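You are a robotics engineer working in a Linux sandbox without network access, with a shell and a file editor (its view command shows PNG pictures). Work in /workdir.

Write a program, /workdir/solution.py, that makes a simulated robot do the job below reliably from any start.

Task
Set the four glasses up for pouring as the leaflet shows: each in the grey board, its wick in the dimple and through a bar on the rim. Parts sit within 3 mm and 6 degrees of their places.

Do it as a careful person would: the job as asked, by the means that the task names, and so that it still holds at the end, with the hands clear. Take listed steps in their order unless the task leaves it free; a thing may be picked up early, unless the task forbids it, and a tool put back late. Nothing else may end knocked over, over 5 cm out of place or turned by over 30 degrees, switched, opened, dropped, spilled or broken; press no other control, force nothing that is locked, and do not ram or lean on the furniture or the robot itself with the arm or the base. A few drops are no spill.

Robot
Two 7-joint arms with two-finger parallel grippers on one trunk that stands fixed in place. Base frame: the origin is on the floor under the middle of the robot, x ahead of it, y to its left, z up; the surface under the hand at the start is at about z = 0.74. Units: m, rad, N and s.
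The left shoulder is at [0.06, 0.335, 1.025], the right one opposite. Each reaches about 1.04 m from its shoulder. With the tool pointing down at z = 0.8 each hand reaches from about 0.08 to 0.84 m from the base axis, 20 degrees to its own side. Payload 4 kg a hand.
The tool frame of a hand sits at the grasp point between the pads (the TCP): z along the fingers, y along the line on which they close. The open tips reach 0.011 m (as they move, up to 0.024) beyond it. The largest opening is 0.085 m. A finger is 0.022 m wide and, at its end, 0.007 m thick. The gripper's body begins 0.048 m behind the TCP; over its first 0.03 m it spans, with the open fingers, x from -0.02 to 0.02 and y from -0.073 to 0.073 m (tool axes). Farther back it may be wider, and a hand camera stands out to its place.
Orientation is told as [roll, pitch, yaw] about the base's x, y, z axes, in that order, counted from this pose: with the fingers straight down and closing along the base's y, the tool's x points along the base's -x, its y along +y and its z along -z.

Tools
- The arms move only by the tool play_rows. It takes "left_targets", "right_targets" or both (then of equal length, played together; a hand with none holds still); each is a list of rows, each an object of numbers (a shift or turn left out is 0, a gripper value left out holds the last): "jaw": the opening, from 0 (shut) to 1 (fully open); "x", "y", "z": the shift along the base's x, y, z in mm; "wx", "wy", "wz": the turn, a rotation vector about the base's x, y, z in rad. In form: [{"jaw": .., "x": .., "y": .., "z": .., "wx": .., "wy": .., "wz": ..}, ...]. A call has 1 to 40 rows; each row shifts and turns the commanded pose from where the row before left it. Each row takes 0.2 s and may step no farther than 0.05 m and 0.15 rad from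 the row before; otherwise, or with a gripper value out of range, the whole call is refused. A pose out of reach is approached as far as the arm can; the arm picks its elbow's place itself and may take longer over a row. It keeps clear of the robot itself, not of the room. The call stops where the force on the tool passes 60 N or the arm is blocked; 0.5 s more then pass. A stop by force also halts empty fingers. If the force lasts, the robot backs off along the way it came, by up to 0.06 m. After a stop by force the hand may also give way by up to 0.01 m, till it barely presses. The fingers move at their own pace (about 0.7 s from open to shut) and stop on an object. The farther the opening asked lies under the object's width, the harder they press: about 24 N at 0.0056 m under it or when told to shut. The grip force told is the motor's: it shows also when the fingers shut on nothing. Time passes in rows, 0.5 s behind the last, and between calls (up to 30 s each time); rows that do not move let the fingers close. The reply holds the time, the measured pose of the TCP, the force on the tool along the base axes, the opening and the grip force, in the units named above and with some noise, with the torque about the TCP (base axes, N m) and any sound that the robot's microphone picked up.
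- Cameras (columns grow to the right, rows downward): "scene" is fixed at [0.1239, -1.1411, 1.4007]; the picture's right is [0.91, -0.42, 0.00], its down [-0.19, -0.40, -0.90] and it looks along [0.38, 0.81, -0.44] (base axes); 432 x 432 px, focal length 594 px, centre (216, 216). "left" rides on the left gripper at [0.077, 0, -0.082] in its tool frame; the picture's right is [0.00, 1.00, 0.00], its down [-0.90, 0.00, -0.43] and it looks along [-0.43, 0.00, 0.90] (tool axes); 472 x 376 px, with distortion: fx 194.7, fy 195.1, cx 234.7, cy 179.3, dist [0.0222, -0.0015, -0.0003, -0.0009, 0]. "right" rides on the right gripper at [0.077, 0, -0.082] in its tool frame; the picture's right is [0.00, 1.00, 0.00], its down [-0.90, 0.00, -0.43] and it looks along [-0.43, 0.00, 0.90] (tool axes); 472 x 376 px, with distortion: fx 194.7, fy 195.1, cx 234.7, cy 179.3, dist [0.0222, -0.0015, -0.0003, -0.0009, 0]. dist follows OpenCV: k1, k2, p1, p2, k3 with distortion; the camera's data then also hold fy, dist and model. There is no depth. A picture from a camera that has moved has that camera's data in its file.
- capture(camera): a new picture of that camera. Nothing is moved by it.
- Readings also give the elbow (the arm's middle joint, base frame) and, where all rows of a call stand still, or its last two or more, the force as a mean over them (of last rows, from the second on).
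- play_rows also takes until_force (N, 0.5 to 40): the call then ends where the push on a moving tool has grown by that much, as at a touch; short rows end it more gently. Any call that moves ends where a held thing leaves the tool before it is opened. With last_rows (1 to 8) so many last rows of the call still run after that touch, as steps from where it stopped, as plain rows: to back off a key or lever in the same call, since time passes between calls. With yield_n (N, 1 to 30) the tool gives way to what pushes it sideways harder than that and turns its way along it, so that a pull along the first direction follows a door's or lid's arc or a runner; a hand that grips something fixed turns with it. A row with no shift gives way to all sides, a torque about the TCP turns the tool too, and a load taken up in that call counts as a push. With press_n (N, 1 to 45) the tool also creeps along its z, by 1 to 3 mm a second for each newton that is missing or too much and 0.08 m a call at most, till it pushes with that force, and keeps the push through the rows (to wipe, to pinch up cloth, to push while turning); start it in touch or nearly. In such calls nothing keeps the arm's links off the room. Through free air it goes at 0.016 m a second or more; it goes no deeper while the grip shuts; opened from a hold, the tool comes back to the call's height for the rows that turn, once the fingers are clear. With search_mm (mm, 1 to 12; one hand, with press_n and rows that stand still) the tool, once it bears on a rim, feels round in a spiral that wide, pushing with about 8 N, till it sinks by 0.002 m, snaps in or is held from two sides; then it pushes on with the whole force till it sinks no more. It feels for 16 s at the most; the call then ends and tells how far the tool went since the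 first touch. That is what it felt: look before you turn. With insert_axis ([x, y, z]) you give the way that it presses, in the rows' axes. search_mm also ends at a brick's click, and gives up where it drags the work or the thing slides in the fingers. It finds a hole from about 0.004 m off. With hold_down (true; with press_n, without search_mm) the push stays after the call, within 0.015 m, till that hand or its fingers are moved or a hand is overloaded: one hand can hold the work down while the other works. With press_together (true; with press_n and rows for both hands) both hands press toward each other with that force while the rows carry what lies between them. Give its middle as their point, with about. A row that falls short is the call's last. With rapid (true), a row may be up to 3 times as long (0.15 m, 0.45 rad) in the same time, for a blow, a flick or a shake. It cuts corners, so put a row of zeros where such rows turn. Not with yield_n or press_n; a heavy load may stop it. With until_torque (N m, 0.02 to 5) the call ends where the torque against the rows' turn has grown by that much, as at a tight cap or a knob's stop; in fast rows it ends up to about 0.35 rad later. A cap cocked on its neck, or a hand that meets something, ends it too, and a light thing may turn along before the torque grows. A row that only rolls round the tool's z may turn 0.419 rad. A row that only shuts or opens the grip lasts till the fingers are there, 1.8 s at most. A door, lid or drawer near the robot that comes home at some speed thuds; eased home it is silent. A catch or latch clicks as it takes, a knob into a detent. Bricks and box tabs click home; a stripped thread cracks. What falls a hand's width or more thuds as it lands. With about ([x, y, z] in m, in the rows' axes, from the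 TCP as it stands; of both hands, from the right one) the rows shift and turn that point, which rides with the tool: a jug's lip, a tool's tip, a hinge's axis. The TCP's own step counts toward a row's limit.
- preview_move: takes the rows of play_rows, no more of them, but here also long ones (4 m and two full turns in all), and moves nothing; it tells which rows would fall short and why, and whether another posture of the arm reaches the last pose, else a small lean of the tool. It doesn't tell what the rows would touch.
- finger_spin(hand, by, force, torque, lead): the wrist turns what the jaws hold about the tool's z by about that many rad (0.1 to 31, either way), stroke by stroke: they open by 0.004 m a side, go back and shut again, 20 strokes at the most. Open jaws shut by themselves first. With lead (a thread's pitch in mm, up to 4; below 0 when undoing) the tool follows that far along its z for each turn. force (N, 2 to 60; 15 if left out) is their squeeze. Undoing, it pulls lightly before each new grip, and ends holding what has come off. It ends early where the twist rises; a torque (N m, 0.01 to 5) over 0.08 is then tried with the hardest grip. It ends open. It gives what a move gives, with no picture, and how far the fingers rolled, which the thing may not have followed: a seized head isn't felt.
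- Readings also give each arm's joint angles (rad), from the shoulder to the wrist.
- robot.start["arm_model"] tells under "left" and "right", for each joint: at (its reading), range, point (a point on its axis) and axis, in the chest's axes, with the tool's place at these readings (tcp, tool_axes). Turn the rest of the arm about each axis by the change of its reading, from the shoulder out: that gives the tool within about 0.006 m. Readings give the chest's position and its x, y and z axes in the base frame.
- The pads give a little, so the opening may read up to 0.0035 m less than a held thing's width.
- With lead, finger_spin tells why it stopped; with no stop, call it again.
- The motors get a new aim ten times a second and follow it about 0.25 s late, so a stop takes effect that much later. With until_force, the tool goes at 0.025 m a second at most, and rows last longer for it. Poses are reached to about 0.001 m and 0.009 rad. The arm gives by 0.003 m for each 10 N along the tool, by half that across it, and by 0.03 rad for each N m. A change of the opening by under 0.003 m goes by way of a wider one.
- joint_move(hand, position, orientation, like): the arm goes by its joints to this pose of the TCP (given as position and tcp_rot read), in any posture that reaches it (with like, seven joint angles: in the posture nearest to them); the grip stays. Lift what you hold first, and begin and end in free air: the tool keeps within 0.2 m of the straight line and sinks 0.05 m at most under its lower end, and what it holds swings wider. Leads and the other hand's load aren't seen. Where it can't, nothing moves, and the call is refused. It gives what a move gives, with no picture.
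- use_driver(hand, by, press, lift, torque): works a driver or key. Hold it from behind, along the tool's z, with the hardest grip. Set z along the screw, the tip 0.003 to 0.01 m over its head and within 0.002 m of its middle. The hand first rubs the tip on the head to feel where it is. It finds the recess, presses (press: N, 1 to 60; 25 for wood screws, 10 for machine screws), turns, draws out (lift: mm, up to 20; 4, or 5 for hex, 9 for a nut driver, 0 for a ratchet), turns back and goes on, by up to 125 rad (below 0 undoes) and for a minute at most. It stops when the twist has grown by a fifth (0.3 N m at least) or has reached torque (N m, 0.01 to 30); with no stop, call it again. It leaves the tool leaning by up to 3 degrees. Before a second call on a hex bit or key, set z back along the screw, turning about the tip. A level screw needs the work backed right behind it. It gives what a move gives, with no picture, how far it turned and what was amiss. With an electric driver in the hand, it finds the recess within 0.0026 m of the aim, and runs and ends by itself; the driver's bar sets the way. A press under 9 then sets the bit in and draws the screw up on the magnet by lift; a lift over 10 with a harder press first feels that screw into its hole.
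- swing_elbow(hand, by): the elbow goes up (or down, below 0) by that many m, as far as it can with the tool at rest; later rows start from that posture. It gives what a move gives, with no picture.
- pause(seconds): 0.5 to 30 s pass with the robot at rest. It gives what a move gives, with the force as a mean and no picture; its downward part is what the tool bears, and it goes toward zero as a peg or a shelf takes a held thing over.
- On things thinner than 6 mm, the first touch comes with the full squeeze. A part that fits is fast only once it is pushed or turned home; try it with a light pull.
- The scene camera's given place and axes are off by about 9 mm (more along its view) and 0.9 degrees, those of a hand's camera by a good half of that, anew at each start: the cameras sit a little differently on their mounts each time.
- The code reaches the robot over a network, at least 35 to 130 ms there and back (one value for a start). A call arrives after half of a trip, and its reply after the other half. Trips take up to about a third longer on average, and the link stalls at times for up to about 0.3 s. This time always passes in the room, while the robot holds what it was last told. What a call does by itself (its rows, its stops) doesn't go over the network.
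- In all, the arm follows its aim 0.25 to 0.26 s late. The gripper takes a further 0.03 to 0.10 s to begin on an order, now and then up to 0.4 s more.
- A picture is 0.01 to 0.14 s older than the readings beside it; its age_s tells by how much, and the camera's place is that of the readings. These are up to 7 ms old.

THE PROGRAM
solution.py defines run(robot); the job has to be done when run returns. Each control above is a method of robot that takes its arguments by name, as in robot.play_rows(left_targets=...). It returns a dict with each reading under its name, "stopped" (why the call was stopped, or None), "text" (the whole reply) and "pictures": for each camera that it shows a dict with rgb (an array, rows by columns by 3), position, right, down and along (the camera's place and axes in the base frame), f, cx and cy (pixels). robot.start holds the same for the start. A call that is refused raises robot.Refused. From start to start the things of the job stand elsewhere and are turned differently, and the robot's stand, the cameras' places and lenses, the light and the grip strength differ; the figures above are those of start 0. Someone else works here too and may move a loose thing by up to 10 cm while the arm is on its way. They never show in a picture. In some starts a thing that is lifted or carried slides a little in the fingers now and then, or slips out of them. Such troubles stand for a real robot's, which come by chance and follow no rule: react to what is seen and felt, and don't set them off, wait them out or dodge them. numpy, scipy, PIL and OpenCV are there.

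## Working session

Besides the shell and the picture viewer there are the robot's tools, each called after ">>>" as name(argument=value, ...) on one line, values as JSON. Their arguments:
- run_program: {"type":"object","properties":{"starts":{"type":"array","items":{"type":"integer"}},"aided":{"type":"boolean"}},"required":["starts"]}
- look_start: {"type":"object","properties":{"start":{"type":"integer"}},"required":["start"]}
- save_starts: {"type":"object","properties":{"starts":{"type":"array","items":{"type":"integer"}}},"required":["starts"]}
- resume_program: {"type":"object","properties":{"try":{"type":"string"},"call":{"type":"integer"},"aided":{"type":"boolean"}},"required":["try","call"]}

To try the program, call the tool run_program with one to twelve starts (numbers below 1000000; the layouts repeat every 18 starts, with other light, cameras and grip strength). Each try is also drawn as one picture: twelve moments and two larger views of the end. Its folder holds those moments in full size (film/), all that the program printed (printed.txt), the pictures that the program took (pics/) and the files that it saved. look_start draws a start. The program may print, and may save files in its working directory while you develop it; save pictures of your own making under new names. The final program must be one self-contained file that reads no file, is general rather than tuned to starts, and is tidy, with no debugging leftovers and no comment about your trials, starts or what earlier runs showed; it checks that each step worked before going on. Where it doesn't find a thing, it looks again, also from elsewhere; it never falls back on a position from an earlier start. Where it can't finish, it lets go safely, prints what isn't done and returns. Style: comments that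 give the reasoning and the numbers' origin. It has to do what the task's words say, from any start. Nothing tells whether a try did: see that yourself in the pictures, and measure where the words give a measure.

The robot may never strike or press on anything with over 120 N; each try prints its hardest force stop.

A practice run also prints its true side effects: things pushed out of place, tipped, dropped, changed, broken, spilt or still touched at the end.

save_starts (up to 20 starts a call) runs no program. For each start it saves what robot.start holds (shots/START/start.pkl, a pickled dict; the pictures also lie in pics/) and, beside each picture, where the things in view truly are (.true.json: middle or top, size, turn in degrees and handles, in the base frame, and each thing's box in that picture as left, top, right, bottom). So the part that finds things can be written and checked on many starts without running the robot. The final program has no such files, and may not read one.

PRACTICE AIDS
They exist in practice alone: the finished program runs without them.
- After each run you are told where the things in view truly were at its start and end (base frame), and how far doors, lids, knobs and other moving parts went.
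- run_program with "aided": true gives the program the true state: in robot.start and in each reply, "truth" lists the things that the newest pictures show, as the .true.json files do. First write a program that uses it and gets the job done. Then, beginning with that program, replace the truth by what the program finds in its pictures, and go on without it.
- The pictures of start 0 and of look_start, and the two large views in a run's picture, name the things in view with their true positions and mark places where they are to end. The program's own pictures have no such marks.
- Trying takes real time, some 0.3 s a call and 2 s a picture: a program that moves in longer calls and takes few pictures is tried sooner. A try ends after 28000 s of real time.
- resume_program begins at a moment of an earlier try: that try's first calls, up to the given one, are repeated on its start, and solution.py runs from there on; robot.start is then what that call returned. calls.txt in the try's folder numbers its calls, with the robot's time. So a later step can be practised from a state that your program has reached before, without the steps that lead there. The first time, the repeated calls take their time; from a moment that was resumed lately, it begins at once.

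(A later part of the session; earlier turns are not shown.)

>>> run_program(starts=[0,6,11,13,15,16], aided=true)

```text
start 0: the program ran to its end; ended at 259 s after 222 calls; force stops 0; side effects: none; picture: runs/007_start0/film.png
truly, at the start (base frame, m): amber glass middle [0.575, 0.211, 0.769], turned -14.0 degrees; tabbed wick middle [0.577, -0.096, 0.795], turned -77.0 degrees; wick bar middle [0.615, -0.353, 0.747], turned -116.0 degrees; frosted glass middle [0.595, -0.002, 0.769], turned 153.0 degrees; tabbed wick middle [0.587, -0.137, 0.795], turned -77.0 degrees; wick bar middle [0.525, -0.341, 0.747], turned 103.0 degrees; frosted glass middle [0.696, 0.104, 0.769], turned -132.0 degrees; tabbed wick middle [0.596, -0.178, 0.795], turned -77.0 degrees; wick bar middle [0.596, -0.444, 0.747], turned 122.0 degrees; amber glass middle [0.842, -0.06, 0.769], turned 80.0 degrees; tabbed wick middle [0.605, -0.219, 0.795], turned -77.0 degrees; wick bar middle [0.853, -0.334, 0.747], turned 94.0 degrees; wick rest middle [0.591, -0.157, 0.746], turned -77.0 degrees; pouring board middle [0.73, -0.12, 0.752], turned -90.0 degrees
truly, at the end (base frame, m): amber glass middle [0.731, 0.0, 0.781], turned -13.0 degrees; tabbed wick middle [0.731, 0.0, 0.803], turned -78.0 degrees; wick bar middle [0.73, -0.158, 0.811], turned 180.0 degrees; frosted glass middle [0.73, -0.159, 0.781], turned -165.0 degrees; tabbed wick middle [0.731, -0.08, 0.803], turned -78.0 degrees; wick bar middle [0.73, -0.08, 0.811], turned 180.0 degrees; frosted glass middle [0.73, -0.079, 0.781], turned 123.0 degrees; tabbed wick middle [0.73, -0.158, 0.803], turned -77.0 degrees; wick bar middle [0.731, -0.243, 0.811], turned 179.0 degrees; amber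 glass middle [0.731, -0.239, 0.781], turned 126.0 degrees; tabbed wick middle [0.731, -0.241, 0.804], turned -78.0 degrees; wick bar middle [0.73, 0.001, 0.811], turned 179.0 degrees; pouring board middle [0.73, -0.12, 0.752], turned -90.0 degrees; wick rest middle [0.591, -0.154, 0.746], turned -77.0 degrees; leaflet middle [0.998, -0.143, 0.873], turned -90.0 degrees
0.1 23.9]
  grip 0.026 0.0267 0.1 [ 0.2 -1.6  0.7] [ 0.7239 -0.1583  0.8351]
  go right t=236.5 [ 0.7226 -0.157   0.9051] a=[ 0.1 15.1  0.3] err=[-1.3  1.3  0. ] F=[ 0.3  0.2 -1.4] gap=0.0267 0.2 []
SEE bdone [ 0.73  -0.158  0.811] yaw 180.0 tilt 0 [0.804, 0.819] in tool [-17.4   1.5  92.8]
PLAN bar [ 0.596 -0.444  0.747] (np.float64(14.34), np.float64(0.10886142717663885), array([ 0.59284548, -0.43895171,  0.77171629]), array([-1.01229097,  0.26179939,  0.        ]))
  go right t=239.4 [ 0.5958 -0.4411  0.8993] a=[-57.7  15.1   0.2] err=[ 3.  -2.1 -0.7] F=[-0.4  0.1 -0.8] gap=0.0357 0.0 []
SEE bhigh [ 0.596 -0.444  0.747] yaw 122.0 tilt 0 [0.74, 0.755] in tool [-37.1   2.  147.7]
  go right t=240.7 [ 0.5916 -0.439   0.8107] a=[-58.2  14.8  -0.2] err=[-1.2 -0.  -1. ] F=[-0.5  0.4  1. ] gap=0.0357 0.1 []
SEE bover [ 0.596 -0.444  0.747] yaw 122.0 tilt 0 [0.74, 0.755] in tool [-9.9 -1.3 63.3]
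  go right t=242.9 [ 0.5937 -0.4384  0.7731] a=[-58.2  14.8  -0.1] err=[0.9 0.6 1.4] F=[-0.6 -0.3 -0.2] gap=0.0357 0.1 []
SEE bat [ 0.596 -0.444  0.747] yaw 122.0 tilt 0 [0.74, 0.755] in tool [-0.9  0.9 26.8]
  grip 0 0.0182 23.8 [ 0.5 -0.9 -0.2] [ 0.5937 -0.4388  0.7732]
  go right t=244.9 [ 0.5934 -0.4377  0.7967] a=[-58.2  15.1   0.1] err=[ 0.6  1.3 -0. ] F=[ 1.1 -0.2  0.9] gap=0.0182 23.8 []
SEE blift [ 0.596 -0.443  0.771] yaw 121.0 tilt 0 [0.763, 0.779] in tool [-1.   0.6 26.3]
  go right t=248.4 [ 0.7214 -0.2093  0.9061] a=[ 0.2 15.4  0. ] err=[-3.   1.9  0.4] F=[-0.4 -1.1 -0.2] gap=0.0182 24.2 []
SEE bside [ 0.727 -0.209  0.88 ] yaw 180.0 tilt 0 [0.873, 0.888] in tool [-1.5 -0.3 26.7]
  go right t=250.0 [ 0.7256 -0.2391  0.8898] a=[-0.4 14.6 -0.2] err=[ 1.   1.2 -0.8] F=[-0.3 -0.4 -0.7] gap=0.0182 23.8 []
  go right t=253.8 [ 0.7254 -0.2428  0.8376] a=[-0.4 14.6 -0.2] err=[ 0.8 -2.5  5. ] F=[-0.5 -0.2  0.1] gap=0.0182 24.3 ["stopped in row 15 (right hand): the force on the tool changed by as much as was asked; the commanded pose now lies on the row's line, as far along as the tool got"]
SEE bdown [ 0.731 -0.243  0.812] yaw 179.0 tilt 1 [0.804, 0.82] in tool [-1.   0.1 26.2]
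  grip 0.026 0.0261 0.2 [0. 0. 0.] [ 0.725  -0.2437  0.8378]
  go right t=256.7 [ 0.725  -0.2423  0.9088] a=[-0.4 14.6 -0.2] err=[0.  1.4 1. ] F=[ 0.7 -0.3 -0.4] gap=0.0261 0.0 []
SEE bdone [ 0.731 -0.243  0.811] yaw 179.0 tilt 0 [0.804, 0.819] in tool [-18.9   0.3  96.2]
  go right t=258.9 [ 0.6939 -0.1215  0.9105] a=[ 0.4 25.  -0.1] err=[-1.  -1.5 -2.6] F=[-0.4 -0.1 -0.4] gap=0.0261 0.1 []

start 6: the program ran to its end; ended at 241 s after 217 calls; force stops 0; side effects: none; picture: runs/007_start6/film.png
truly, at the start (base frame, m): amber glass middle [0.569, 0.14, 0.769], turned -23.0 degrees; tabbed wick middle [0.62, -0.191, 0.795], turned -103.0 degrees; wick bar middle [0.729, -0.412, 0.747], turned 3.0 degrees; frosted glass middle [0.592, -0.028, 0.769], turned -52.0 degrees; tabbed wick middle [0.61, -0.232, 0.795], turned -103.0 degrees; wick bar middle [0.847, -0.346, 0.747], turned -78.0 degrees; frosted glass middle [0.69, 0.097, 0.769], turned 174.0 degrees; tabbed wick middle [0.601, -0.273, 0.795], turned -103.0 degrees; wick bar middle [0.61, -0.445, 0.747], turned 134.0 degrees; amber glass middle [0.886, 0.122, 0.769], turned -131.0 degrees; tabbed wick middle [0.592, -0.314, 0.795], turned -103.0 degrees; wick bar middle [0.53, -0.389, 0.747], turned -106.0 degrees; wick rest middle [0.606, -0.252, 0.746], turned -103.0 degrees; pouring board middle [0.73, -0.17, 0.752], turned -90.0 degrees; gift tray middle [0.702, 0.375, 0.755], turned -90.0 degrees
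truly, at the end (base frame, m): amber glass middle [0.638, -0.063, 0.765], turned -5.0 degrees; tabbed wick middle [0.731, -0.05, 0.8], turned -103.0 degrees; wick bar middle [0.73, -0.204, 0.817], turned 0.0 degrees; frosted glass middle [0.729, -0.211, 0.781], turned -84.0 degrees; tabbed wick middle [0.732, -0.112, 0.803], turned -101.0 degrees; wick bar middle [0.731, -0.05, 0.772], turned 178.0 degrees; frosted glass middle [0.73, -0.13, 0.781], turned 174.0 degrees; tabbed wick middle [0.729, -0.228, 0.803], turned -101.0 degrees; wick bar middle [0.732, -0.289, 0.811], turned -180.0 degrees; amber glass middle [0.73, -0.29, 0.781], turned -115.0 degrees; tabbed wick middle [0.731, -0.289, 0.804], turned -102.0 degrees; wick bar middle [0.731, -0.138, 0.817], turned 179.0 degrees; pouring board middle [0.73, -0.17, 0.752], turned -90.0 degrees; wick rest middle [0.604, -0.253, 0.746], turned -103.0 degrees; leaflet middle [0.999, -0.238, 0.873], turned -85.0 degrees
r=[0.3 1.6 1.3] F=[-0.3 -0.4 -0.6] gap=0.0267 0.1 []
MOVED tabbed wick [ 0.729 -0.215  0.804] [ 0.729 -0.228  0.803] 22
MOVED wick bar [ 0.731 -0.211  0.853] [ 0.73  -0.204  0.817] 180
SEE bdone [ 0.73  -0.204  0.817] yaw 0.0 tilt 180 [0.81, 0.825] in tool [-31.3  -5.9 131.1]
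PLAN bar [ 0.61  -0.445  0.747] (np.float64(14.579999999999998), np.float64(0.05803258928742341), array([ 0.60586481, -0.44071789,  0.77171629]), array([-0.80285146,  0.26179939,  0.        ]))
  go right t=223.7 [ 0.6058 -0.4391  0.898 ] a=[-46.1  14.8   0.3] err=[-0.1  1.6 -2. ] F=[ 0.   0.5 -0.2] gap=0.0353 0.1 []
SEE bhigh [ 0.61  -0.445  0.747] yaw 134.0 tilt 0 [0.74, 0.755] in tool [-31.6   1.8 147.8]
  go right t=225.6 [ 0.6048 -0.441   0.8114] a=[-46.1  15.   -0.1] err=[-1.1 -0.3 -0.3] F=[-0.4  0.  -1.4] gap=0.0353 0.0 []
SEE bover [ 0.61  -0.445  0.747] yaw 134.0 tilt 0 [0.74, 0.755] in tool [-10.4  -1.1  63.9]
  go right t=227.8 [ 0.606  -0.4398  0.7704] a=[-45.7  15.3  -0.1] err=[ 0.1  0.9 -1.3] F=[0.  0.2 0.3] gap=0.0353 0.0 []
SEE bat [ 0.61  -0.445  0.747] yaw 134.0 tilt 0 [0.74, 0.755] in tool [ 0.1  0.7 24.3]
  grip 0 0.0178 34.9 [1.2 0.3 0.2] [ 0.6059 -0.4402  0.7708]
  go right t=229.8 [ 0.6063 -0.4408  0.7958] a=[-45.7  15.3   0. ] err=[ 0.4 -0.1 -0.9] F=[-0.3  0.2 -0.5] gap=0.0178 34.4 []
SEE blift [ 0.611 -0.446  0.773] yaw 134.0 tilt 0 [0.765, 0.78] in tool [ 0.7  0.3 23.8]
  go right t=232.8 [ 0.7237 -0.264   0.9054] a=[ 0.  14.9 -0.2] err=[-0.1 -2.4  2.1] F=[0.3 0.2 0.6] gap=0.0178 34.8 []
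SEE bside [ 0.73  -0.264  0.882] yaw -180.0 tilt 0 [0.874, 0.89] in tool [ 0.1 -0.1 24.2]
  go right t=233.8 [ 0.7228 -0.2896  0.8883] a=[-0.  15.2  0.1] err=[-0.9  0.5  0.4] F=[-0.3  0.  -0.8] gap=0.0178 35.0 []
  go right t=237.5 [ 0.7256 -0.2894  0.8344] a=[ 0.  15.2  0.2] err=[1.9 0.7 4.5] F=[-0.4 -0.1  1.4] gap=0.0178 34.5 ["stopped in row 15 (right hand): the force on the tool changed by as much as was asked; the commanded pose now lies on the row's line, as far along as the tool got"]
SEE bdown [ 0.732 -0.289  0.812] yaw -180.0 tilt 0 [0.804, 0.819] in tool [ 0.3 -0.3 23.3]
  grip 0.026 0.0264 0.1 [0.1 0.  0.4] [ 0.7256 -0.2895  0.8344]
  go right t=239.4 [ 0.7256 -0.2886  0.9044] a=[ 0.  15.2  0.2] err=[ 0.   0.9 -0. ] F=[-0.2  0.2 -0.2] gap=0.0264 0.2 []
SEE bdone [ 0.732 -0.289  0.811] yaw -180.0 tilt 0 [0.804, 0.819] in tool [-18.4   0.7  91.8]
  go right t=240.8 [ 0.6945 -0.1704  0.9134] a=[-0.2 24.7 -0.2] err=[-0.4 -0.4  0.3] F=[ 0.4 -0.8  0.5] gap=0.0264 0.0 []

start 11: the program ran to its end; ended at 274 s after 222 calls; force stops 0; side effects: none; picture: runs/007_start11/film.png
truly, at the start (base frame, m): amber glass middle [0.694, 0.051, 0.769], turned 147.0 degrees; tabbed wick middle [0.555, -0.215, 0.795], turned -87.0 degrees; wick bar middle [0.811, -0.286, 0.747], turned 78.0 degrees; frosted glass middle [0.596, -0.1, 0.769], turned 21.0 degrees; tabbed wick middle [0.557, -0.257, 0.795], turned -87.0 degrees; wick bar middle [0.762, -0.478, 0.747], turned 116.0 degrees; frosted glass middle [0.604, 0.021, 0.769], turned -36.0 degrees; tabbed wick middle [0.559, -0.299, 0.795], turned -87.0 degrees; wick bar middle [0.688, -0.502, 0.747], turned 22.0 degrees; amber glass middle [0.801, 0.057, 0.769], turned -44.0 degrees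; tabbed wick middle [0.562, -0.341, 0.795], turned -87.0 degrees; wick bar middle [0.557, -0.542, 0.747], turned -2.0 degrees; wick rest middle [0.558, -0.278, 0.746], turned -87.0 degrees; gift tray middle [0.702, 0.325, 0.755], turned -90.0 degrees; pouring board middle [0.73, -0.22, 0.752], turned -90.0 degrees
truly, at the end (base frame, m): amber glass middle [0.73, -0.34, 0.781], turned 103.0 degrees; tabbed wick middle [0.729, -0.1, 0.803], turned -88.0 degrees; wick bar middle [0.728, -0.101, 0.811], turned -1.0 degrees; frosted glass middle [0.731, -0.26, 0.781], turned -23.0 degrees; tabbed wick middle [0.716, -0.168, 0.803], turned -87.0 degrees; wick bar middle [0.73, -0.178, 0.811], turned 179.0 degrees; frosted glass middle [0.729, -0.18, 0.781], turned -76.0 degrees; tabbed wick middle [0.731, -0.26, 0.804], turned -86.0 degrees; wick bar middle [0.731, -0.258, 0.811], turned 0.0 degrees; amber glass middle [0.729, -0.1, 0.781], turned -61.0 degrees; tabbed wick middle [0.731, -0.34, 0.803], turned -86.0 degrees; wick bar middle [0.731, -0.339, 0.811], turned 0.0 degrees; pouring board middle [0.73, -0.22, 0.752], turned -90.0 degrees; wick rest middle [0.557, -0.277, 0.746], turned -87.0 degrees; leaflet middle [0.954, -0.277, 0.873], turned -92.0 degrees
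819] in tool [-0.8 -0.7 26.1]
  grip 0.026 0.0265 0.1 [ 0.1  0.3 -0.8] [ 0.7251 -0.2587  0.8374]
  go right t=251.5 [ 0.7246 -0.2584  0.9068] a=[-0.3 14.9  0.2] err=[-0.5  0.3 -0.6] F=[ 0.6 -0.2 -0.7] gap=0.0265 0.0 []
SEE bdone [ 0.731 -0.258  0.811] yaw 0.0 tilt 0 [0.804, 0.819] in tool [-18.4  -0.2  94.2]
PLAN bar [ 0.557 -0.542  0.747] (np.float64(15.46), np.float64(0.12556375774849596), array([ 0.55105079, -0.54179225,  0.77171629]), array([-0.03490659,  0.26179939,  0.        ]))
  go right t=255.3 [ 0.5502 -0.5423  0.8984] a=[-1.8 15.3 -0.3] err=[-0.9 -0.5 -1.6] F=[-0.4  1.   0.4] gap=0.0352 0.1 []
SEE bhigh [ 0.557 -0.542  0.747] yaw -2.0 tilt 0 [0.74, 0.755] in tool [-33.4  -1.2 147.8]
  go right t=257.4 [ 0.5497 -0.5411  0.8127] a=[-2.3 14.8  0.1] err=[-1.4  0.7  1. ] F=[ 0.6 -0.6 -0.2] gap=0.0353 0.1 []
SEE bover [ 0.557 -0.542  0.747] yaw -2.0 tilt 0 [0.74, 0.755] in tool [-9.7  0.7 65.4]
  go right t=259.8 [ 0.5522 -0.5423  0.7704] a=[-1.9 14.7  0.2] err=[ 1.1 -0.5 -1.3] F=[ 0.3 -0.3 -0.1] gap=0.0353 0.0 []
SEE bat [ 0.557 -0.542  0.747] yaw -2.0 tilt 0 [0.74, 0.755] in tool [-1.3 -0.4 23.9]
  grip 0 0.0179 31.6 [0.3 0.3 0.5] [ 0.5525 -0.5421  0.7708]
  go right t=261.9 [ 0.5525 -0.5409  0.7963] a=[-1.7 15.1 -0.1] err=[ 1.4  0.9 -0.4] F=[-0.6  0.4  0.1] gap=0.0179 31.8 []
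SEE blift [ 0.557 -0.541  0.773] yaw -2.0 tilt 0 [0.766, 0.781] in tool [-1.7 -0.1 23.7]
  go right t=265.4 [ 0.7244 -0.3134  0.9052] a=[-0.4 15.  -0.3] err=[-1.2 -1.1  1.9] F=[-0.1  0.   0. ] gap=0.0179 31.7 []
SEE bside [ 0.728 -0.313  0.882] yaw 0.0 tilt 0 [0.874, 0.889] in tool [-2.5 -0.5 23.3]
  go right t=266.5 [ 0.7263 -0.3409  0.8886] a=[ 0.1 14.7  0.1] err=[-0.1 -0.4  0.9] F=[ 0.  -0.2 -0.2] gap=0.0179 31.7 []
  go right t=270.3 [ 0.7274 -0.3392  0.8352] a=[ 0.2 15.   0.5] err=[1.  1.3 5.5] F=[0.2 0.4 0.3] gap=0.0179 31.3 ["stopped in row 15 (right hand): the force on the tool changed by as much as was asked; the commanded pose now lies on the row's line, as far along as the tool got"]
SEE bdown [ 0.731 -0.339  0.812] yaw 0.0 tilt 1 [0.804, 0.819] in tool [-2.5  0.  23.3]
  grip 0.026 0.0265 0.1 [ 0.1 -0.7  0.1] [ 0.7274 -0.3392  0.8351]
  go right t=272.6 [ 0.7268 -0.339   0.9049] a=[ 0.1 15.   0.5] err=[-0.6  0.2 -0.2] F=[-0.3  0.5 -0.3] gap=0.0265 0.1 []
SEE bdone [ 0.731 -0.339  0.811] yaw 0.0 tilt 0 [0.804, 0.819] in tool [-20.3   0.8  91.8]
  go right t=274.1 [ 0.6949 -0.2206  0.9138] a=[-0.  24.7 -0.2] err=[ 0.  -0.6  0.7] F=[ 0.4 -0.4  0.4] gap=0.0265 0.1 []

start 13: the program ran to its end; ended at 246 s after 222 calls; force stops 0; side effects: none; picture: runs/007_start13/film.png
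truly, at the start (base frame, m): amber glass middle [0.787, 0.08, 0.769], turned 84.0 degrees; tabbed wick middle [0.495, -0.152, 0.795], turned -76.0 degrees; wick bar middle [0.743, -0.43, 0.747], turned 101.0 degrees; frosted glass middle [0.458, -0.043, 0.769], turned 87.0 degrees; tabbed wick middle [0.505, -0.192, 0.795], turned -76.0 degrees; wick bar middle [0.489, -0.412, 0.747], turned 137.0 degrees; frosted glass middle [0.653, 0.091, 0.769], turned 84.0 degrees; tabbed wick middle [0.515, -0.233, 0.795], turned -76.0 degrees; wick bar middle [0.476, -0.527, 0.747], turned -98.0 degrees; amber glass middle [0.552, 0.087, 0.769], turned 161.0 degrees; tabbed wick middle [0.525, -0.274, 0.795], turned -76.0 degrees; wick bar middle [0.581, -0.403, 0.747], turned -113.0 degrees; wick rest middle [0.51, -0.213, 0.746], turned -76.0 degrees; gift tray middle [0.602, 0.375, 0.755], turned -90.0 degrees; pouring board middle [0.63, -0.17, 0.752], turned -90.0 degrees; purple wax rose middle [0.82, 0.33, 0.759], turned -90.0 degrees
truly, at the end (base frame, m): amber glass middle [0.631, -0.29, 0.781], turned 29.0 degrees; tabbed wick middle [0.631, -0.049, 0.803], turned -76.0 degrees; wick bar middle [0.63, -0.219, 0.817], turned 179.0 degrees; frosted glass middle [0.63, -0.21, 0.781], turned 41.0 degrees; tabbed wick middle [0.63, -0.13, 0.803], turned -76.0 degrees; wick bar middle [0.63, -0.13, 0.811], turned 180.0 degrees; frosted glass middle [0.631, -0.13, 0.781], turned 39.0 degrees; tabbed wick middle [0.631, -0.192, 0.803], turned -73.0 degrees; wick bar middle [0.631, -0.29, 0.811], turned -180.0 degrees; amber glass middle [0.631, -0.05, 0.781], turned 162.0 degrees; tabbed wick middle [0.631, -0.29, 0.803], turned -77.0 degrees; wick bar middle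 [0.631, -0.05, 0.811], turned 180.0 degrees; pouring board middle [0.63, -0.17, 0.752], turned -90.0 degrees; wick rest middle [0.51, -0.213, 0.746], turned -76.0 degrees; leaflet middle [0.888, -0.216, 0.873], turned -94.0 degrees; gift tray middle [0.602, 0.375, 0.755], turned -90.0 degrees
 0.  14.6  0.2] err=[-0.6 -0.4 -0.8] F=[-0.2  0.2  0. ] gap=0.0263 0.1 []
MOVED tabbed wick [ 0.631 -0.205  0.804] [ 0.631 -0.192  0.803] 23
MOVED wick bar [ 0.63  -0.209  0.853] [ 0.63  -0.219  0.817] 180
SEE bdone [ 0.63  -0.219  0.817] yaw 179.0 tilt 180 [0.81, 0.825] in tool [-25.3   9.5 127.2]
PLAN bar [ 0.476 -0.527  0.747] (np.float64(13.86), np.float64(0.16825019320919365), array([ 0.47517153, -0.53289491,  0.77171629]), array([1.43116999, 0.26179939, 0.        ]))
  go right t=228.6 [ 0.4771 -0.5315  0.8995] a=[82.1 15.4 -0.3] err=[ 1.9  1.4 -0.5] F=[-0.1  1.7 -0.5] gap=0.035 0.0 []
SEE bhigh [ 0.476 -0.527  0.747] yaw -98.0 tilt 0 [0.74, 0.755] in tool [-36.4  -2.4 148.2]
  go right t=229.8 [ 0.4746 -0.5341  0.8109] a=[82.  15.2  0. ] err=[-0.6 -1.2 -0.8] F=[ 0.1 -0.8 -0.3] gap=0.035 0.1 []
SEE bover [ 0.476 -0.527  0.747] yaw -98.0 tilt 0 [0.74, 0.755] in tool [-9.8  0.4 63.6]
  go right t=232.0 [ 0.4743 -0.5313  0.7723] a=[81.9 14.7  0.1] err=[-0.9  1.6  0.6] F=[ 0.2 -0.1 -0.9] gap=0.035 0.1 []
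SEE bat [ 0.476 -0.527  0.747] yaw -98.0 tilt 0 [0.74, 0.755] in tool [-2.1  1.1 25.6]
  grip 0 0.0177 33.6 [ 0.4  1.  -0.1] [ 0.4743 -0.5313  0.7725]
  go right t=233.7 [ 0.4746 -0.5343  0.7969] a=[81.9 14.7  0. ] err=[-0.6 -1.4  0.2] F=[-0.7 -0.1 -0.5] gap=0.0177 33.7 []
SEE blift [ 0.475 -0.53   0.772] yaw -98.0 tilt 0 [0.764, 0.78] in tool [-2.2 -0.2 25.2]
  go right t=237.5 [ 0.6259 -0.2622  0.9049] a=[-0.4 14.9 -0.2] err=[ 0.5 -1.3 -0.1] F=[-0.2  0.  -0.5] gap=0.0177 33.8 []
SEE bside [ 0.631 -0.262  0.88 ] yaw 180.0 tilt 0 [0.873, 0.888] in tool [-1.5 -0.3 25.4]
  go right t=238.4 [ 0.6232 -0.2883  0.891 ] a=[ 0.3 15.3  0.4] err=[-1.7  2.   1.6] F=[ 0.4  0.2 -0.1] gap=0.0177 33.5 []
  go right t=242.0 [ 0.6268 -0.29    0.8365] a=[ 0.2 15.2  0.3] err=[1.9 0.3 5.1] F=[-0.1  1.   0.3] gap=0.0177 33.9 ["stopped in row 15 (right hand): the force on the tool changed by as much as was asked; the commanded pose now lies on the row's line, as far along as the tool got"]
SEE bdown [ 0.631 -0.29   0.812] yaw -180.0 tilt 1 [0.804, 0.82] in tool [-2.4  0.1 24.7]
  grip 0.026 0.0264 0.1 [ 0.2 -0.1 -0.1] [ 0.6268 -0.29    0.8364]
  go right t=244.1 [ 0.6262 -0.2906  0.9075] a=[ 0.2 15.3  0.3] err=[-0.6 -0.6  1.1] F=[ 1.1  0.4 -0.5] gap=0.0264 0.0 []
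SEE bdone [ 0.631 -0.29   0.811] yaw -180.0 tilt 0 [0.804, 0.819] in tool [-20.8  -0.1  94.3]
  go right t=245.5 [ 0.5966 -0.17    0.9123] a=[ 0.  24.8  0.2] err=[ 1.7  0.  -0.8] F=[ 0.6 -0.4 -0.2] gap=0.0264 0.0 []

start 15: the program ran to its end; ended at 263 s after 222 calls; force stops 0; side effects: none; picture: runs/007_start15/film.png
truly, at the start (base frame, m): amber glass middle [0.442, 0.044, 0.769], turned 59.0 degrees; tabbed wick middle [0.47, -0.084, 0.795], turned -98.0 degrees; wick bar middle [0.424, -0.314, 0.747], turned -134.0 degrees; frosted glass middle [0.683, -0.028, 0.769], turned 75.0 degrees; tabbed wick middle [0.465, -0.126, 0.795], turned -98.0 degrees; wick bar middle [0.523, -0.41, 0.747], turned 3.0 degrees; frosted glass middle [0.771, 0.093, 0.769], turned -33.0 degrees; tabbed wick middle [0.459, -0.167, 0.795], turned -98.0 degrees; wick bar middle [0.627, -0.328, 0.747], turned -24.0 degrees; amber glass middle [0.653, 0.166, 0.769], turned 152.0 degrees; tabbed wick middle [0.453, -0.209, 0.795], turned -98.0 degrees; wick bar middle [0.539, -0.482, 0.747], turned -105.0 degrees; wick rest middle [0.462, -0.147, 0.746], turned -98.0 degrees; pouring board middle [0.58, -0.12, 0.752], turned -90.0 degrees; gift tray middle [0.552, 0.425, 0.755], turned -90.0 degrees; purple wax rose middle [0.77, 0.38, 0.759], turned -90.0 degrees
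truly, at the end (base frame, m): amber glass middle [0.579, -0.24, 0.781], turned 59.0 degrees; tabbed wick middle [0.581, 0.019, 0.803], turned -100.0 degrees; wick bar middle [0.579, -0.001, 0.811], turned -179.0 degrees; frosted glass middle [0.606, -0.125, 0.794], turned 73.0 degrees; tabbed wick middle [0.579, -0.081, 0.803], turned -101.0 degrees; wick bar middle [0.581, -0.165, 0.772], turned -4.0 degrees; frosted glass middle [0.579, -0.08, 0.781], turned 40.0 degrees; tabbed wick middle [0.581, -0.166, 0.8], turned -102.0 degrees; wick bar middle [0.58, -0.08, 0.811], turned 179.0 degrees; amber glass middle [0.58, 0.001, 0.781], turned 137.0 degrees; tabbed wick middle [0.58, -0.239, 0.803], turned -99.0 degrees; wick bar middle [0.58, -0.239, 0.811], turned 179.0 degrees; pouring board middle [0.58, -0.12, 0.752], turned -90.0 degrees; wick rest middle [0.461, -0.149, 0.746], turned -98.0 degrees; leaflet middle [0.858, -0.184, 0.873], turned -82.0 degrees; gift tray middle [0.552, 0.425, 0.755], turned -90.0 degrees
=0.0263 0.1 []
MOVED tabbed wick [ 0.58  -0.159  0.8  ] [ 0.581 -0.166  0.8  ] 4
MOVED wick bar [ 0.578 -0.159  0.83 ] [ 0.581 -0.165  0.772] 0
SEE bdone [ 0.581 -0.165  0.772] yaw -4.0 tilt 0 [0.765, 0.78] in tool [-31.1   3.5 152. ]
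PLAN bar [ 0.539 -0.482  0.747] (np.float64(14.0), np.float64(0.16039763764449258), array([ 0.53745929, -0.48775   ,  0.77171629]), array([1.30899694, 0.26179939, 0.        ]))
  go right t=244.3 [ 0.5362 -0.4844  0.9013] a=[74.9 15.1 -0.3] err=[-1.3  3.3  1.3] F=[ 0.4  0.1 -0.7] gap=0.0359 0.0 []
MOVED large red petal [ 0.695 -0.75   0.777] [ 0.79  -0.75   0.777] 5
SEE bhigh [ 0.539 -0.482  0.747] yaw -105.0 tilt 0 [0.74, 0.755] in tool [-37.2   1.3 149.8]
  go right t=246.3 [ 0.5374 -0.4873  0.8113] a=[74.8 15.   0. ] err=[-0.1  0.4 -0.4] F=[0.4 0.1 0.1] gap=0.0359 0.0 []
SEE bover [ 0.539 -0.482  0.747] yaw -105.0 tilt 0 [0.74, 0.755] in tool [-11.3   0.2  63.5]
  go right t=248.5 [ 0.5381 -0.4874  0.7735] a=[75.4 15.   0.2] err=[0.6 0.3 1.8] F=[ 0.1  0.5 -0.6] gap=0.0359 0.1 []
SEE bat [ 0.539 -0.482  0.747] yaw -105.0 tilt 0 [0.74, 0.755] in tool [-1.6 -0.4 27. ]
  grip 0 0.018 21.8 [ 0.6 -0.9  0. ] [ 0.538  -0.4875  0.7735]
  go right t=250.5 [ 0.5375 -0.4882  0.7966] a=[75.4 15.   0.1] err=[ 0.  -0.5 -0.1] F=[ 0.   0.3 -0.8] gap=0.018 21.7 []
SEE blift [ 0.539 -0.483  0.771] yaw -105.0 tilt 1 [0.763, 0.778] in tool [-1.4  0.2 26.1]
  go right t=254.2 [ 0.5746 -0.2118  0.9045] a=[ 0.1 14.7 -0.1] err=[ 0.2  0.6 -1.5] F=[0.1 0.3 0.2] gap=0.018 21.8 []
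SEE bside [ 0.58  -0.212  0.879] yaw 180.0 tilt 1 [0.871, 0.887] in tool [-1.3  0.2 26. ]
  go right t=255.0 [ 0.5739 -0.2418  0.8889] a=[-0.2 15.   0.4] err=[-0.6 -2.  -1.1] F=[-0.2  0.5  0.7] gap=0.018 22.1 []
  go right t=258.7 [ 0.574  -0.2386  0.8373] a=[-0.3 15.   0.4] err=[-0.5  1.2  5.3] F=[-0.4  0.1  0.5] gap=0.018 22.4 ["stopped in row 15 (right hand): the force on the tool changed by as much as was asked; the commanded pose now lies on the row's line, as far along as the tool got"]
SEE bdown [ 0.58  -0.239  0.812] yaw 179.0 tilt 1 [0.804, 0.819] in tool [-0.8  0.5 26. ]
  grip 0.026 0.0263 0.1 [1.1 0.4 0.2] [ 0.5741 -0.2386  0.8373]
  go right t=261.5 [ 0.5748 -0.241   0.9059] a=[-0.4 15.   0.3] err=[ 0.7 -2.4 -1.4] F=[-0.9  0.1 -0.3] gap=0.0263 0.1 []
SEE bdone [ 0.58  -0.239  0.811] yaw 179.0 tilt 0 [0.804, 0.819] in tool [-19.6  -1.6  93. ]
  go right t=263.1 [ 0.544  -0.1156  0.9141] a=[ 0.1 25.1  0. ] err=[-0.9  4.4  1. ] F=[-0.8 -0.3  0. ] gap=0.0263 0.1 []

start 16: the program ran to its end; ended at 256 s after 226 calls; force stops 0; side effects: none; picture: runs/007_start16/film.png
truly, at the start (base frame, m): amber glass middle [0.605, 0.104, 0.769], turned -148.0 degrees; tabbed wick middle [0.573, -0.223, 0.795], turned -110.0 degrees; wick bar middle [0.779, -0.239, 0.747], turned 49.0 degrees; frosted glass middle [0.538, -0.026, 0.769], turned -41.0 degrees; tabbed wick middle [0.559, -0.263, 0.795], turned -110.0 degrees; wick bar middle [0.749, -0.411, 0.747], turned 169.0 degrees; frosted glass middle [0.699, 0.08, 0.769], turned -174.0 degrees; tabbed wick middle [0.544, -0.302, 0.795], turned -110.0 degrees; wick bar middle [0.841, -0.491, 0.747], turned 11.0 degrees; amber glass middle [0.781, -0.043, 0.769], turned 170.0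 degrees; tabbed wick middle [0.53, -0.342, 0.795], turned -110.0 degrees; wick bar middle [0.598, -0.479, 0.747], turned 171.0 degrees; wick rest middle [0.551, -0.282, 0.746], turned -110.0 degrees; pouring board middle [0.68, -0.17, 0.752], turned -90.0 degrees; gift tray middle [0.652, 0.375, 0.755], turned -90.0 degrees
truly, at the end (base frame, m): amber glass middle [0.68, -0.05, 0.781], turned -148.0 degrees; tabbed wick middle [0.666, -0.048, 0.801], turned -108.0 degrees; wick bar middle [0.712, -0.054, 0.798], turned -10.0 degrees; frosted glass middle [0.68, -0.209, 0.781], turned -11.0 degrees; tabbed wick middle [0.68, -0.13, 0.803], turned -110.0 degrees; wick bar middle [0.68, -0.129, 0.811], turned 180.0 degrees; frosted glass middle [0.681, -0.129, 0.781], turned 73.0 degrees; tabbed wick middle [0.679, -0.192, 0.803], turned -111.0 degrees; wick bar middle [0.679, -0.289, 0.811], turned 0.0 degrees; amber glass middle [0.68, -0.29, 0.781], turned 125.0 degrees; tabbed wick middle [0.68, -0.29, 0.804], turned -110.0 degrees; wick bar middle [0.679, -0.2, 0.819], turned -179.0 degrees; pouring board middle [0.68, -0.17, 0.752], turned -90.0 degrees; wick rest middle [0.551, -0.283, 0.746], turned -110.0 degrees; leaflet middle [0.932, -0.208, 0.873], turned -92.0 degrees; gift tray middle [0.652, 0.375, 0.755], turned -90.0 degrees
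 a=[-0.  15.1  0.2] err=[-0.5 -0.2 -0.1] F=[ 0.4  0.5 -0.4] gap=0.0265 0.1 []
MOVED wick bar [ 0.681 -0.208  0.853] [ 0.679 -0.2    0.819] 90
MOVED tabbed wick [ 0.678 -0.205  0.804] [ 0.679 -0.192  0.803] 23
SEE bdone [ 0.679 -0.2    0.819] yaw -179.0 tilt 90 [0.81, 0.828] in tool [-27.8  -7.5 125.7]
PLAN bar [ 0.841 -0.491  0.747] (np.float64(12.280000000000001), np.float64(0.028401708329844427), array([ 0.83145837, -0.49285471,  0.77034508]), array([0.19198622, 0.43633231, 0.        ]))
  go right t=237.2 [ 0.8315 -0.4924  0.9047] a=[11.4 24.7  0.1] err=[0.  0.5 4.7] F=[ 0.4  0.4 -1. ] gap=0.0356 0.1 []
SEE bhigh [ 0.841 -0.491  0.747] yaw 11.0 tilt 0 [0.74, 0.755] in tool [-57.2   0.8 147.3]
  go right t=238.4 [ 0.8311 -0.4941  0.8087] a=[10.7 25.  -0.4] err=[-0.4 -1.2 -1.6] F=[0.4 0.3 0.6] gap=0.0356 0.2 []
SEE bover [ 0.841 -0.491  0.747] yaw 11.0 tilt 0 [0.74, 0.755] in tool [-16.8  -1.6  60.3]
  go right t=240.7 [ 0.8341 -0.4918  0.7683] a=[11.3 25.   0.4] err=[ 2.6  1.1 -2. ] F=[ 0.3 -0.1  0.3] gap=0.0356 0.0 []
SEE bat [ 0.841 -0.491  0.747] yaw 11.0 tilt 0 [0.74, 0.755] in tool [-2.7  0.7 22.2]
  grip 0 0.0182 30.5 [ 0.5  0.3 -0.7] [ 0.8338 -0.4918  0.7693]
  go right t=243.6 [ 0.8311 -0.4942  0.7935] a=[11.2 25.1  0.3] err=[-0.4 -1.3 -1.8] F=[ 0.3 -0.3  0.1] gap=0.0182 30.9 []
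SEE blift [ 0.838 -0.493  0.772] yaw 12.0 tilt 0 [0.764, 0.779] in tool [-2.8  0.3 22.4]
  go right t=246.9 [ 0.6714 -0.2628  0.9037] a=[-0.1 24.7 -0.4] err=[-1.4 -1.6  1.9] F=[0.2 0.  0.1] gap=0.0182 31.1 []
SEE bside [ 0.678 -0.263  0.882] yaw 0.0 tilt 1 [0.874, 0.89] in tool [-3.1  0.1 22.5]
  go right t=248.5 [ 0.6744 -0.2885  0.8846] a=[ 0.1 25.2  0.3] err=[ 1.1  1.4 -1.6] F=[-0.9 -0.6  0.5] gap=0.0182 31.0 []
  go right t=252.2 [ 0.6725 -0.2886  0.8333] a=[ 0.1 25.2  0.3] err=[-0.8  1.3  5.1] F=[-0.7  0.1  0.2] gap=0.0182 30.7 ["stopped in row 15 (right hand): the force on the tool changed by as much as was asked; the commanded pose now lies on the row's line, as far along as the tool got"]
SEE bdown [ 0.679 -0.288  0.812] yaw 0.0 tilt 0 [0.804, 0.819] in tool [-3.2 -0.5 22. ]
  grip 0.026 0.0263 0.1 [ 0.2 -0.7 -0.7] [ 0.6726 -0.29    0.8331]
  go right t=254.3 [ 0.674  -0.2894  0.9032] a=[ 0.1 25.2  0.3] err=[1.4 0.6 0.1] F=[0.  0.4 0.7] gap=0.0263 0.0 []
SEE bdone [ 0.679 -0.289  0.811] yaw 0.0 tilt 0 [0.804, 0.819] in tool [-34.7   0.1  85.5]
  go right t=255.7 [ 0.6437 -0.1698  0.914 ] a=[-0.1 24.9 -0.1] err=[-1.2  0.2  0.9] F=[ 0.6 -0.5  0.7] gap=0.0263 0.0 []
```

```bash
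cd /workdir; for s in 6 15; do echo == $s; grep -E '^(SEE g|PLAN [af]|LOST|MOVED|TIP)|stopped|short|reach' runs/007_start$s/printed.txt | sed 's/the force on the tool changed.*//; s/np.float64//g' | cut -c1-170 | head -36 | grep -vE 'SEE g(high|over|at)' ; done; for s in 0 6 11 13 15 16; do echo == $s;  grep -E '^(SEE w(lift|hover|done)|LOST|TIP)' runs/007_start$s/printed.txt | sed 's/yaw [-0-9.]*//' | awk '{printf "%s%s", $0, (NR%3?" | ":"\n")}' | sed 's/SEE //g; s/  */ /g'; done
```

```text
== 6
PLAN amber [0.569 0.14  0.769] (15.5, (0.0366607616934419), array([0.56692945, 0.14      , 0.79372741]), array([0.        , 0.26179939, 0.        ]))
SEE glift [0.567 0.14  0.791] yaw -23.0 tilt 0 [0.762, 0.82] in tool [-6.8 -0.4 26.1]
  go right t=47.8 [ 0.7298 -0.0477  0.9087] a=[-0.1 15.3  0.1] err=[ 0.2  2.2 81. ] F=[ 0.9 -0.2  1.6] gap=0.0 25.4 ['stopped in row 14 (right hand): the held thing left 
SEE ghover [ 0.638 -0.063  0.765] yaw -5.0 tilt 90 [0.733, 0.797] in tool [-126.4   15.7  114.4]
LOST carry [ 0.7298 -0.0477  0.9087]
TIPPED {'name': 'amber glass', 'centre': [0.638, -0.063, 0.765], 'size': [0.05, 0.049, 0.058], 'yaw': -5.0, 'tilt': 90, 'foot_top_z': [0.733, 0.797], 'c': array([ 0.638, 
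PLAN frosted [0.69  0.097 0.769] (15.5, (0.05427640387733205), array([0.68792945, 0.097     , 0.79372741]), array([0.        , 0.26179939, 0.        ]))
SEE glift [0.691 0.096 0.795] yaw 174.0 tilt 0 [0.766, 0.824] in tool [-4.   0.  23.8]
SEE ghover [ 0.73  -0.132  0.801] yaw 174.0 tilt 0 [0.772, 0.83] in tool [-5.2  0.4 23.9]
  go right t=65.8 [ 0.7285 -0.1296  0.8053] a=[ 0.3 15.2 -0.1] err=[-0.3 -0.   3.9] F=[ 1.2 -0.6  0.3] gap=0.0495 34.0 ["stopped in row 1 (right hand): 
MOVED frosted glass [ 0.73  -0.132  0.801] [ 0.731 -0.13   0.781] 0
SEE gdone [ 0.731 -0.13   0.781] yaw 174.0 tilt 0 [0.752, 0.81] in tool [-18.    0.4  82.2]
PLAN frosted [ 0.59  -0.029  0.769] (15.2, (0.021207726366050027), array([ 0.588     , -0.0284641 ,  0.79372741]), array([-0.26179939,  0.26179939,  0.        ]))
SEE glift [ 0.59  -0.03   0.794] yaw -53.0 tilt 0 [0.765, 0.823] in tool [-4.   0.1 24. ]
SEE ghover [ 0.73  -0.21   0.802] yaw -83.0 tilt 0 [0.773, 0.831] in tool [-3.7 -0.5 23.8]
  go right t=81.5 [ 0.7275 -0.2089  0.805 ] a=[-45.1  15.2  -0.1] err=[-0.3 -0.4  4.1] F=[0.7 0.1 0.7] gap=0.0499 34.9 ["stopped in row 1 (right hand): 
MOVED frosted glass [ 0.73  -0.21   0.802] [ 0.729 -0.211  0.781] 0
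SEE gdone [ 0.729 -0.211  0.781] yaw -84.0 tilt 0 [0.752, 0.81] in tool [-17.1   1.7  81.2]
PLAN amber [0.886 0.122 0.769] (5.899999999999999, (0.060570146136567964), array([0.88110102, 0.11917157, 0.79165685]), array([0.52359878, 0.78539816, 0.        ]))
SEE glift [0.886 0.12  0.799] yaw -132.0 tilt 0 [0.77, 0.829] in tool [-17.   -0.5  21. ]
SEE ghover [ 0.726 -0.288  0.794] yaw -116.0 tilt 0 [0.765, 0.823] in tool [-13.2   0.1  19.4]
  go right t=100.8 [ 0.7279 -0.293   0.8043] a=[44.8 44.7 -0.1] err=[1.1 0.  4.3] F=[-0.3 -1.   0.5] gap=0.0495 34.6 ["stopped in row 1 (right hand): 
MOVED amber glass [ 0.726 -0.288  0.794] [ 0.731 -0.29   0.781] 0
SEE gdone [ 0.731 -0.29   0.781] yaw -116.0 tilt 0 [0.752, 0.81] in tool [-55.4   0.4  62.4]
== 15
PLAN amber [0.653 0.166 0.769] (15.2, (0.06025118795899173), array([0.651     , 0.1654641 , 0.79372741]), array([0.26179939, 0.26179939, 0.        ]))
SEE glift [0.652 0.167 0.791] yaw 152.0 tilt 0 [0.762, 0.82] in tool [-5.1 -0.4 26.2]
SEE ghover [ 0.581 -0.001  0.801] yaw 137.0 tilt 1 [0.772, 0.831] in tool [-5.5  0.5 26.3]
  go right t=60.8 [0.5779 0.0009 0.8074] a=[-0.2 15.1  0.1] err=[-0.6  0.4  3.6] F=[ 0.7 -0.3  0.8] gap=0.05 21.8 ["stopped in row 1 (right hand): 
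MOVED amber glass [ 0.581 -0.001  0.801] [0.58  0.001 0.781] 0
SEE gdone [0.58  0.001 0.781] yaw 137.0 tilt 0 [0.752, 0.81] in tool [-19.2  -1.5  83.8]
PLAN frosted [0.771 0.093 0.769] (6.199999999999999, (0.02646445947084597), array([0.7655359 , 0.0944641 , 0.79165685]), array([-0.26179939,  0.78539816,  0.        ]))
SEE glift [0.772 0.092 0.795] yaw -33.0 tilt 0 [0.766, 0.824] in tool [-10.9   0.   21.2]
SEE ghover [ 0.581 -0.077  0.801] yaw 42.0 tilt 1 [0.772, 0.83] in tool [-11.6   0.4  22.2]
  go right t=78.8 [ 0.5756 -0.0864  0.8045] a=[60.1 45.2  0.2] err=[-0.3 -0.1  3.6] F=[-0.6 -0.2  0.4] gap=0.0494 22.4 ["stopped in row 1 (right hand): 
MOVED frosted glass [ 0.581 -0.077  0.801] [ 0.58  -0.08   0.781] 0
SEE gdone [ 0.58  -0.08   0.781] yaw 42.0 tilt 0 [0.752, 0.81] in tool [-55.1   0.5  63.8]
PLAN frosted [ 0.683 -0.028  0.769] (15.5, (0.04915668143302303), array([ 0.68092945, -0.028     ,  0.79372741]), array([0.        , 0.26179939, 0.        ]))
SEE glift [ 0.683 -0.028  0.794] yaw 75.0 tilt 0 [0.765, 0.823] in tool [-4.8 -0.4 25.6]
SEE ghover [ 0.678 -0.035  0.879] yaw 73.0 tilt 0 [0.85, 0.908] in tool [-5.   0.4 25.9]
  go right t=101.1 [ 0.6031 -0.1249  0.8308] a=[-2.7 15.4  0.3] err=[24.1 33.5 27.5] F=[-0.3  0.2 -1.3] gap=0.0492 21.4 ["stopped in row 4 (right hand): 
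MOVED frosted glass [ 0.678 -0.035  0.879] [ 0.606 -0.125  0.794] 0
SEE gdone [ 0.606 -0.125  0.794] yaw 73.0 tilt 0 [0.765, 0.823] in tool [-21.7  -1.3  92.3]
PLAN amber [0.442 0.044 0.769] (15.5, (0.058309663213387423), array([0.43992945, 0.044     , 0.79372741]), array([0.        , 0.26179939, 0.        ]))
SEE glift [0.443 0.044 0.795] yaw 59.0 tilt 0 [0.766, 0.824] in tool [-3.4  0.4 24.7]
SEE ghover [ 0.581 -0.237  0.8  ] yaw 58.0 tilt 1 [0.771, 0.829] in tool [-4.   0.4 25. ]
  go right t=118.2 [ 0.5764 -0.2396  0.8062] a=[ 0.3 15.2 -0.1] err=[-1.  0.  4.] F=[-0.1 -0.6  1.2] gap=0.0495 21.5 ["stopped in row 1 (right hand): 
MOVED amber glass [ 0.581 -0.237  0.8  ] [ 0.579 -0.24   0.781] 0
SEE gdone [ 0.579 -0.24   0.781] yaw 59.0 tilt 0 [0.752, 0.81] in tool [-20.1  -0.3  82.5]
== 0
wlift [ 0.58 -0.095 0.824] tilt 0 [0.776, 0.871] in tool [-3.6 -0.4 45.2] | whover [0.731 0. 0.813] tilt 0 [0.766, 0.861] in tool [-4.8 -0.3 45.3] | wdone [0.731 0. 0.803] tilt 0 [0.756, 0.851] in tool [-13.2 1.9 84.6]
wlift [ 0.589 -0.136 0.821] tilt 0 [0.773, 0.868] in tool [-5.2 -0.2 45.8] | whover [ 0.73 -0.081 0.813] tilt 0 [0.765, 0.86] in tool [-5.3 0.4 45.8] | wdone [ 0.731 -0.08 0.804] tilt 0 [0.756, 0.851] in tool [-15.4 -0.1 85.7]
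wlift [ 0.596 -0.177 0.823] tilt 0 [0.776, 0.871] in tool [-6.6 0.5 45.1] | whover [ 0.731 -0.16 0.812] tilt 0 [0.765, 0.86] in tool [-7.4 0.3 44.9] | wdone [ 0.73 -0.159 0.803] tilt 0 [0.756, 0.851] in tool [-15.7 -0.3 82.8]
wlift [ 0.607 -0.218 0.823] tilt 0 [0.776, 0.871] in tool [-5.7 0.5 44.7] | whover [ 0.73 -0.24 0.814] tilt 0 [0.767, 0.862] in tool [-5.1 -0.1 44.9] | wdone [ 0.73 -0.24 0.803] tilt 0 [0.756, 0.851] in tool [-14.7 0.7 84.5]
== 6
LOST carry [ 0.7298 -0.0477 0.9087] | TIPPED {'name': 'amber glass', 'centre': [0.638, -0.063, 0.765], 'size': [0.05, 0.049, 0.058], 'yaw': -5.0, 'tilt': 90, 'foot_top_z': [0.733, 0.797], 'c': array([ 0.638, -0.063, 0.765]), 'held': False, 'off': array([-6.48437590e-03, 9.92035467e-05, 2.59054633e-02])} | wlift [ 0.619 -0.192 0.82 ] tilt 0 [0.773, 0.868] in tool [-7.7 0.2 47.5]
whover [ 0.73 -0.051 0.814] tilt 1 [0.766, 0.861] in tool [-8.3 -0.4 46.2] | wdone [ 0.733 -0.05 0.799] tilt 0 [0.752, 0.847] in tool [-17.5 -0.8 87.2] | wlift [ 0.61 -0.23 0.823] tilt 0 [0.776, 0.871] in tool [-6. 0.4 45.4]
whover [ 0.729 -0.13 0.812] tilt 0 [0.764, 0.859] in tool [-6.1 0.4 45.2] | wdone [ 0.73 -0.125 0.804] tilt 6 [0.756, 0.852] in tool [-17.9 -5.8 86.7] | wlift [ 0.601 -0.272 0.82 ] tilt 0 [0.773, 0.868] in tool [-6.1 -0.2 46.7]
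whover [ 0.732 -0.21 0.812] tilt 0 [0.764, 0.859] in tool [-5.4 0.7 46.1] | wdone [ 0.729 -0.215 0.804] tilt 7 [0.756, 0.852] in tool [-16.7 5.7 87.8] | wlift [ 0.592 -0.316 0.825] tilt 0 [0.777, 0.873] in tool [-4.9 0.4 44.1]
whover [ 0.729 -0.29 0.813] tilt 0 [0.765, 0.86] in tool [-5.9 0.2 43.7] | wdone [ 0.729 -0.29 0.803] tilt 0 [0.756, 0.851] in tool [-17.5 -1.5 86. ] | == 11
wlift [ 0.555 -0.216 0.819] tilt 0 [0.772, 0.867] in tool [-7.2 -0.1 47.3] | whover [ 0.729 -0.101 0.81 ] tilt 0 [0.762, 0.858] in tool [-7.6 -0.1 47.4] | wdone [ 0.73 -0.1 0.803] tilt 0 [0.756, 0.851] in tool [-17.9 0.3 87.2]
wlift [ 0.559 -0.257 0.822] tilt 0 [0.775, 0.87] in tool [-5. -0.3 46.6] | whover [ 0.73 -0.182 0.813] tilt 0 [0.766, 0.861] in tool [-6.2 -0. 46. ] | wdone [ 0.713 -0.172 0.803] tilt 23 [0.755, 0.85] in tool [-35.8 -8.5 82.7]
wlift [ 0.558 -0.299 0.822] tilt 0 [0.774, 0.869] in tool [-8. 0.4 44.3] | whover [ 0.732 -0.259 0.814] tilt 1 [0.766, 0.861] in tool [-8.6 -0.2 43.5] | wdone [ 0.73 -0.261 0.803] tilt 0 [0.756, 0.851] in tool [-17.5 0.3 83.5]
wlift [ 0.563 -0.342 0.82 ] tilt 0 [0.772, 0.867] in tool [-6.2 0.6 46.1] | whover [ 0.73 -0.34 0.811] tilt 0 [0.764, 0.859] in tool [-5.5 0.4 47.1] | wdone [ 0.731 -0.34 0.803] tilt 0 [0.756, 0.851] in tool [-15.7 -0.6 85.7]
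== 13
wlift [ 0.495 -0.152 0.822] tilt 0 [0.775, 0.87] in tool [-6.1 -0.4 46. ] | whover [ 0.63 -0.05 0.812] tilt 0 [0.765, 0.86] in tool [-7. -0.2 46.4] | wdone [ 0.631 -0.049 0.803] tilt 0 [0.756, 0.851] in tool [-16.6 -1. 84.8]
wlift [ 0.506 -0.193 0.818] tilt 0 [0.771, 0.866] in tool [-7.1 0.1 49.3] | whover [ 0.63 -0.13 0.813] tilt 0 [0.765, 0.86] in tool [-7.3 -0.1 48.8] | wdone [ 0.63 -0.13 0.803] tilt 0 [0.756, 0.851] in tool [-17.3 -0.7 89.1]
wlift [ 0.515 -0.234 0.821] tilt 0 [0.773, 0.868] in tool [-7.8 0.4 47.4] | whover [ 0.632 -0.209 0.813] tilt 0 [0.766, 0.861] in tool [-7.4 0.3 47.8] | wdone [ 0.631 -0.205 0.804] tilt 7 [0.756, 0.852] in tool [-17.6 -5.9 87.7]
wlift [ 0.525 -0.274 0.822] tilt 0 [0.774, 0.869] in tool [-6.3 0.1 44.9] | whover [ 0.629 -0.292 0.813] tilt 0 [0.765, 0.86] in tool [-7.2 0.3 45.2] | wdone [ 0.631 -0.29 0.803] tilt 0 [0.756, 0.851] in tool [-17.1 1.6 85.5]
== 15
wlift [ 0.472 -0.083 0.821] tilt 0 [0.773, 0.868] in tool [-6.3 -0. 45.9] | whover [ 0.579 -0.002 0.814] tilt 0 [0.766, 0.862] in tool [-5.9 0.4 46.2] | wdone [0.579 0.005 0.804] tilt 6 [0.756, 0.852] in tool [-17.1 -6.8 86.9]
wlift [ 0.463 -0.126 0.822] tilt 0 [0.775, 0.87] in tool [-8.7 -0.1 44.4] | whover [ 0.583 -0.08 0.812] tilt 1 [0.765, 0.86] in tool [-8.3 -0. 44.5] | wdone [ 0.579 -0.08 0.803] tilt 0 [0.756, 0.851] in tool [-20.4 0.1 81.4]
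wlift [ 0.459 -0.17 0.822] tilt 0 [0.775, 0.87] in tool [-6.9 0.3 46.1] | whover [ 0.581 -0.161 0.812] tilt 0 [0.764, 0.859] in tool [-6.5 -0.1 45.9] | wdone [ 0.582 -0.16 0.799] tilt 0 [0.752, 0.847] in tool [-16.1 -0.3 86.2]
wlift [ 0.453 -0.211 0.819] tilt 0 [0.771, 0.866] in tool [-6.4 -0.1 45.9] | whover [ 0.58 -0.24 0.811] tilt 0 [0.763, 0.858] in tool [-6.5 0.2 45.6] | wdone [ 0.579 -0.239 0.803] tilt 0 [0.756, 0.851] in tool [-16.2 1.9 84.8]
== 16
wlift [ 0.574 -0.223 0.821] tilt 0 [0.774, 0.869] in tool [-6.6 0.1 46.3] | whover [ 0.68 -0.051 0.813] tilt 0 [0.765, 0.86] in tool [-6.7 0.1 45.3] | wdone [ 0.662 -0.047 0.803] tilt 22 [0.756, 0.85] in tool [-34.2 -1.3 82.5]
wlift [ 0.558 -0.261 0.82 ] tilt 0 [0.772, 0.867] in tool [-6.4 -0.2 47.6] | whover [ 0.681 -0.13 0.811] tilt 0 [0.764, 0.859] in tool [-6.4 -0.5 48.6] | wdone [ 0.68 -0.13 0.803] tilt 0 [0.756, 0.851] in tool [-17.2 0.7 87.1]
wlift [ 0.543 -0.302 0.822] tilt 0 [0.774, 0.869] in tool [-6.6 -0. 44.4] | whover [ 0.681 -0.212 0.813] tilt 0 [0.765, 0.861] in tool [-7.2 0.4 45. ] | wdone [ 0.678 -0.205 0.804] tilt 8 [0.756, 0.853] in tool [-21.1 -5.2 85.5]
wlift [ 0.528 -0.341 0.821] tilt 0 [0.773, 0.869] in tool [-7.6 -0. 45.9] | whover [ 0.679 -0.291 0.811] tilt 0 [0.764, 0.859] in tool [-7.7 0.3 45.8] | wdone [ 0.68 -0.29 0.803] tilt 0 [0.756, 0.851] in tool [-18.1 -0.2 84.7]
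```

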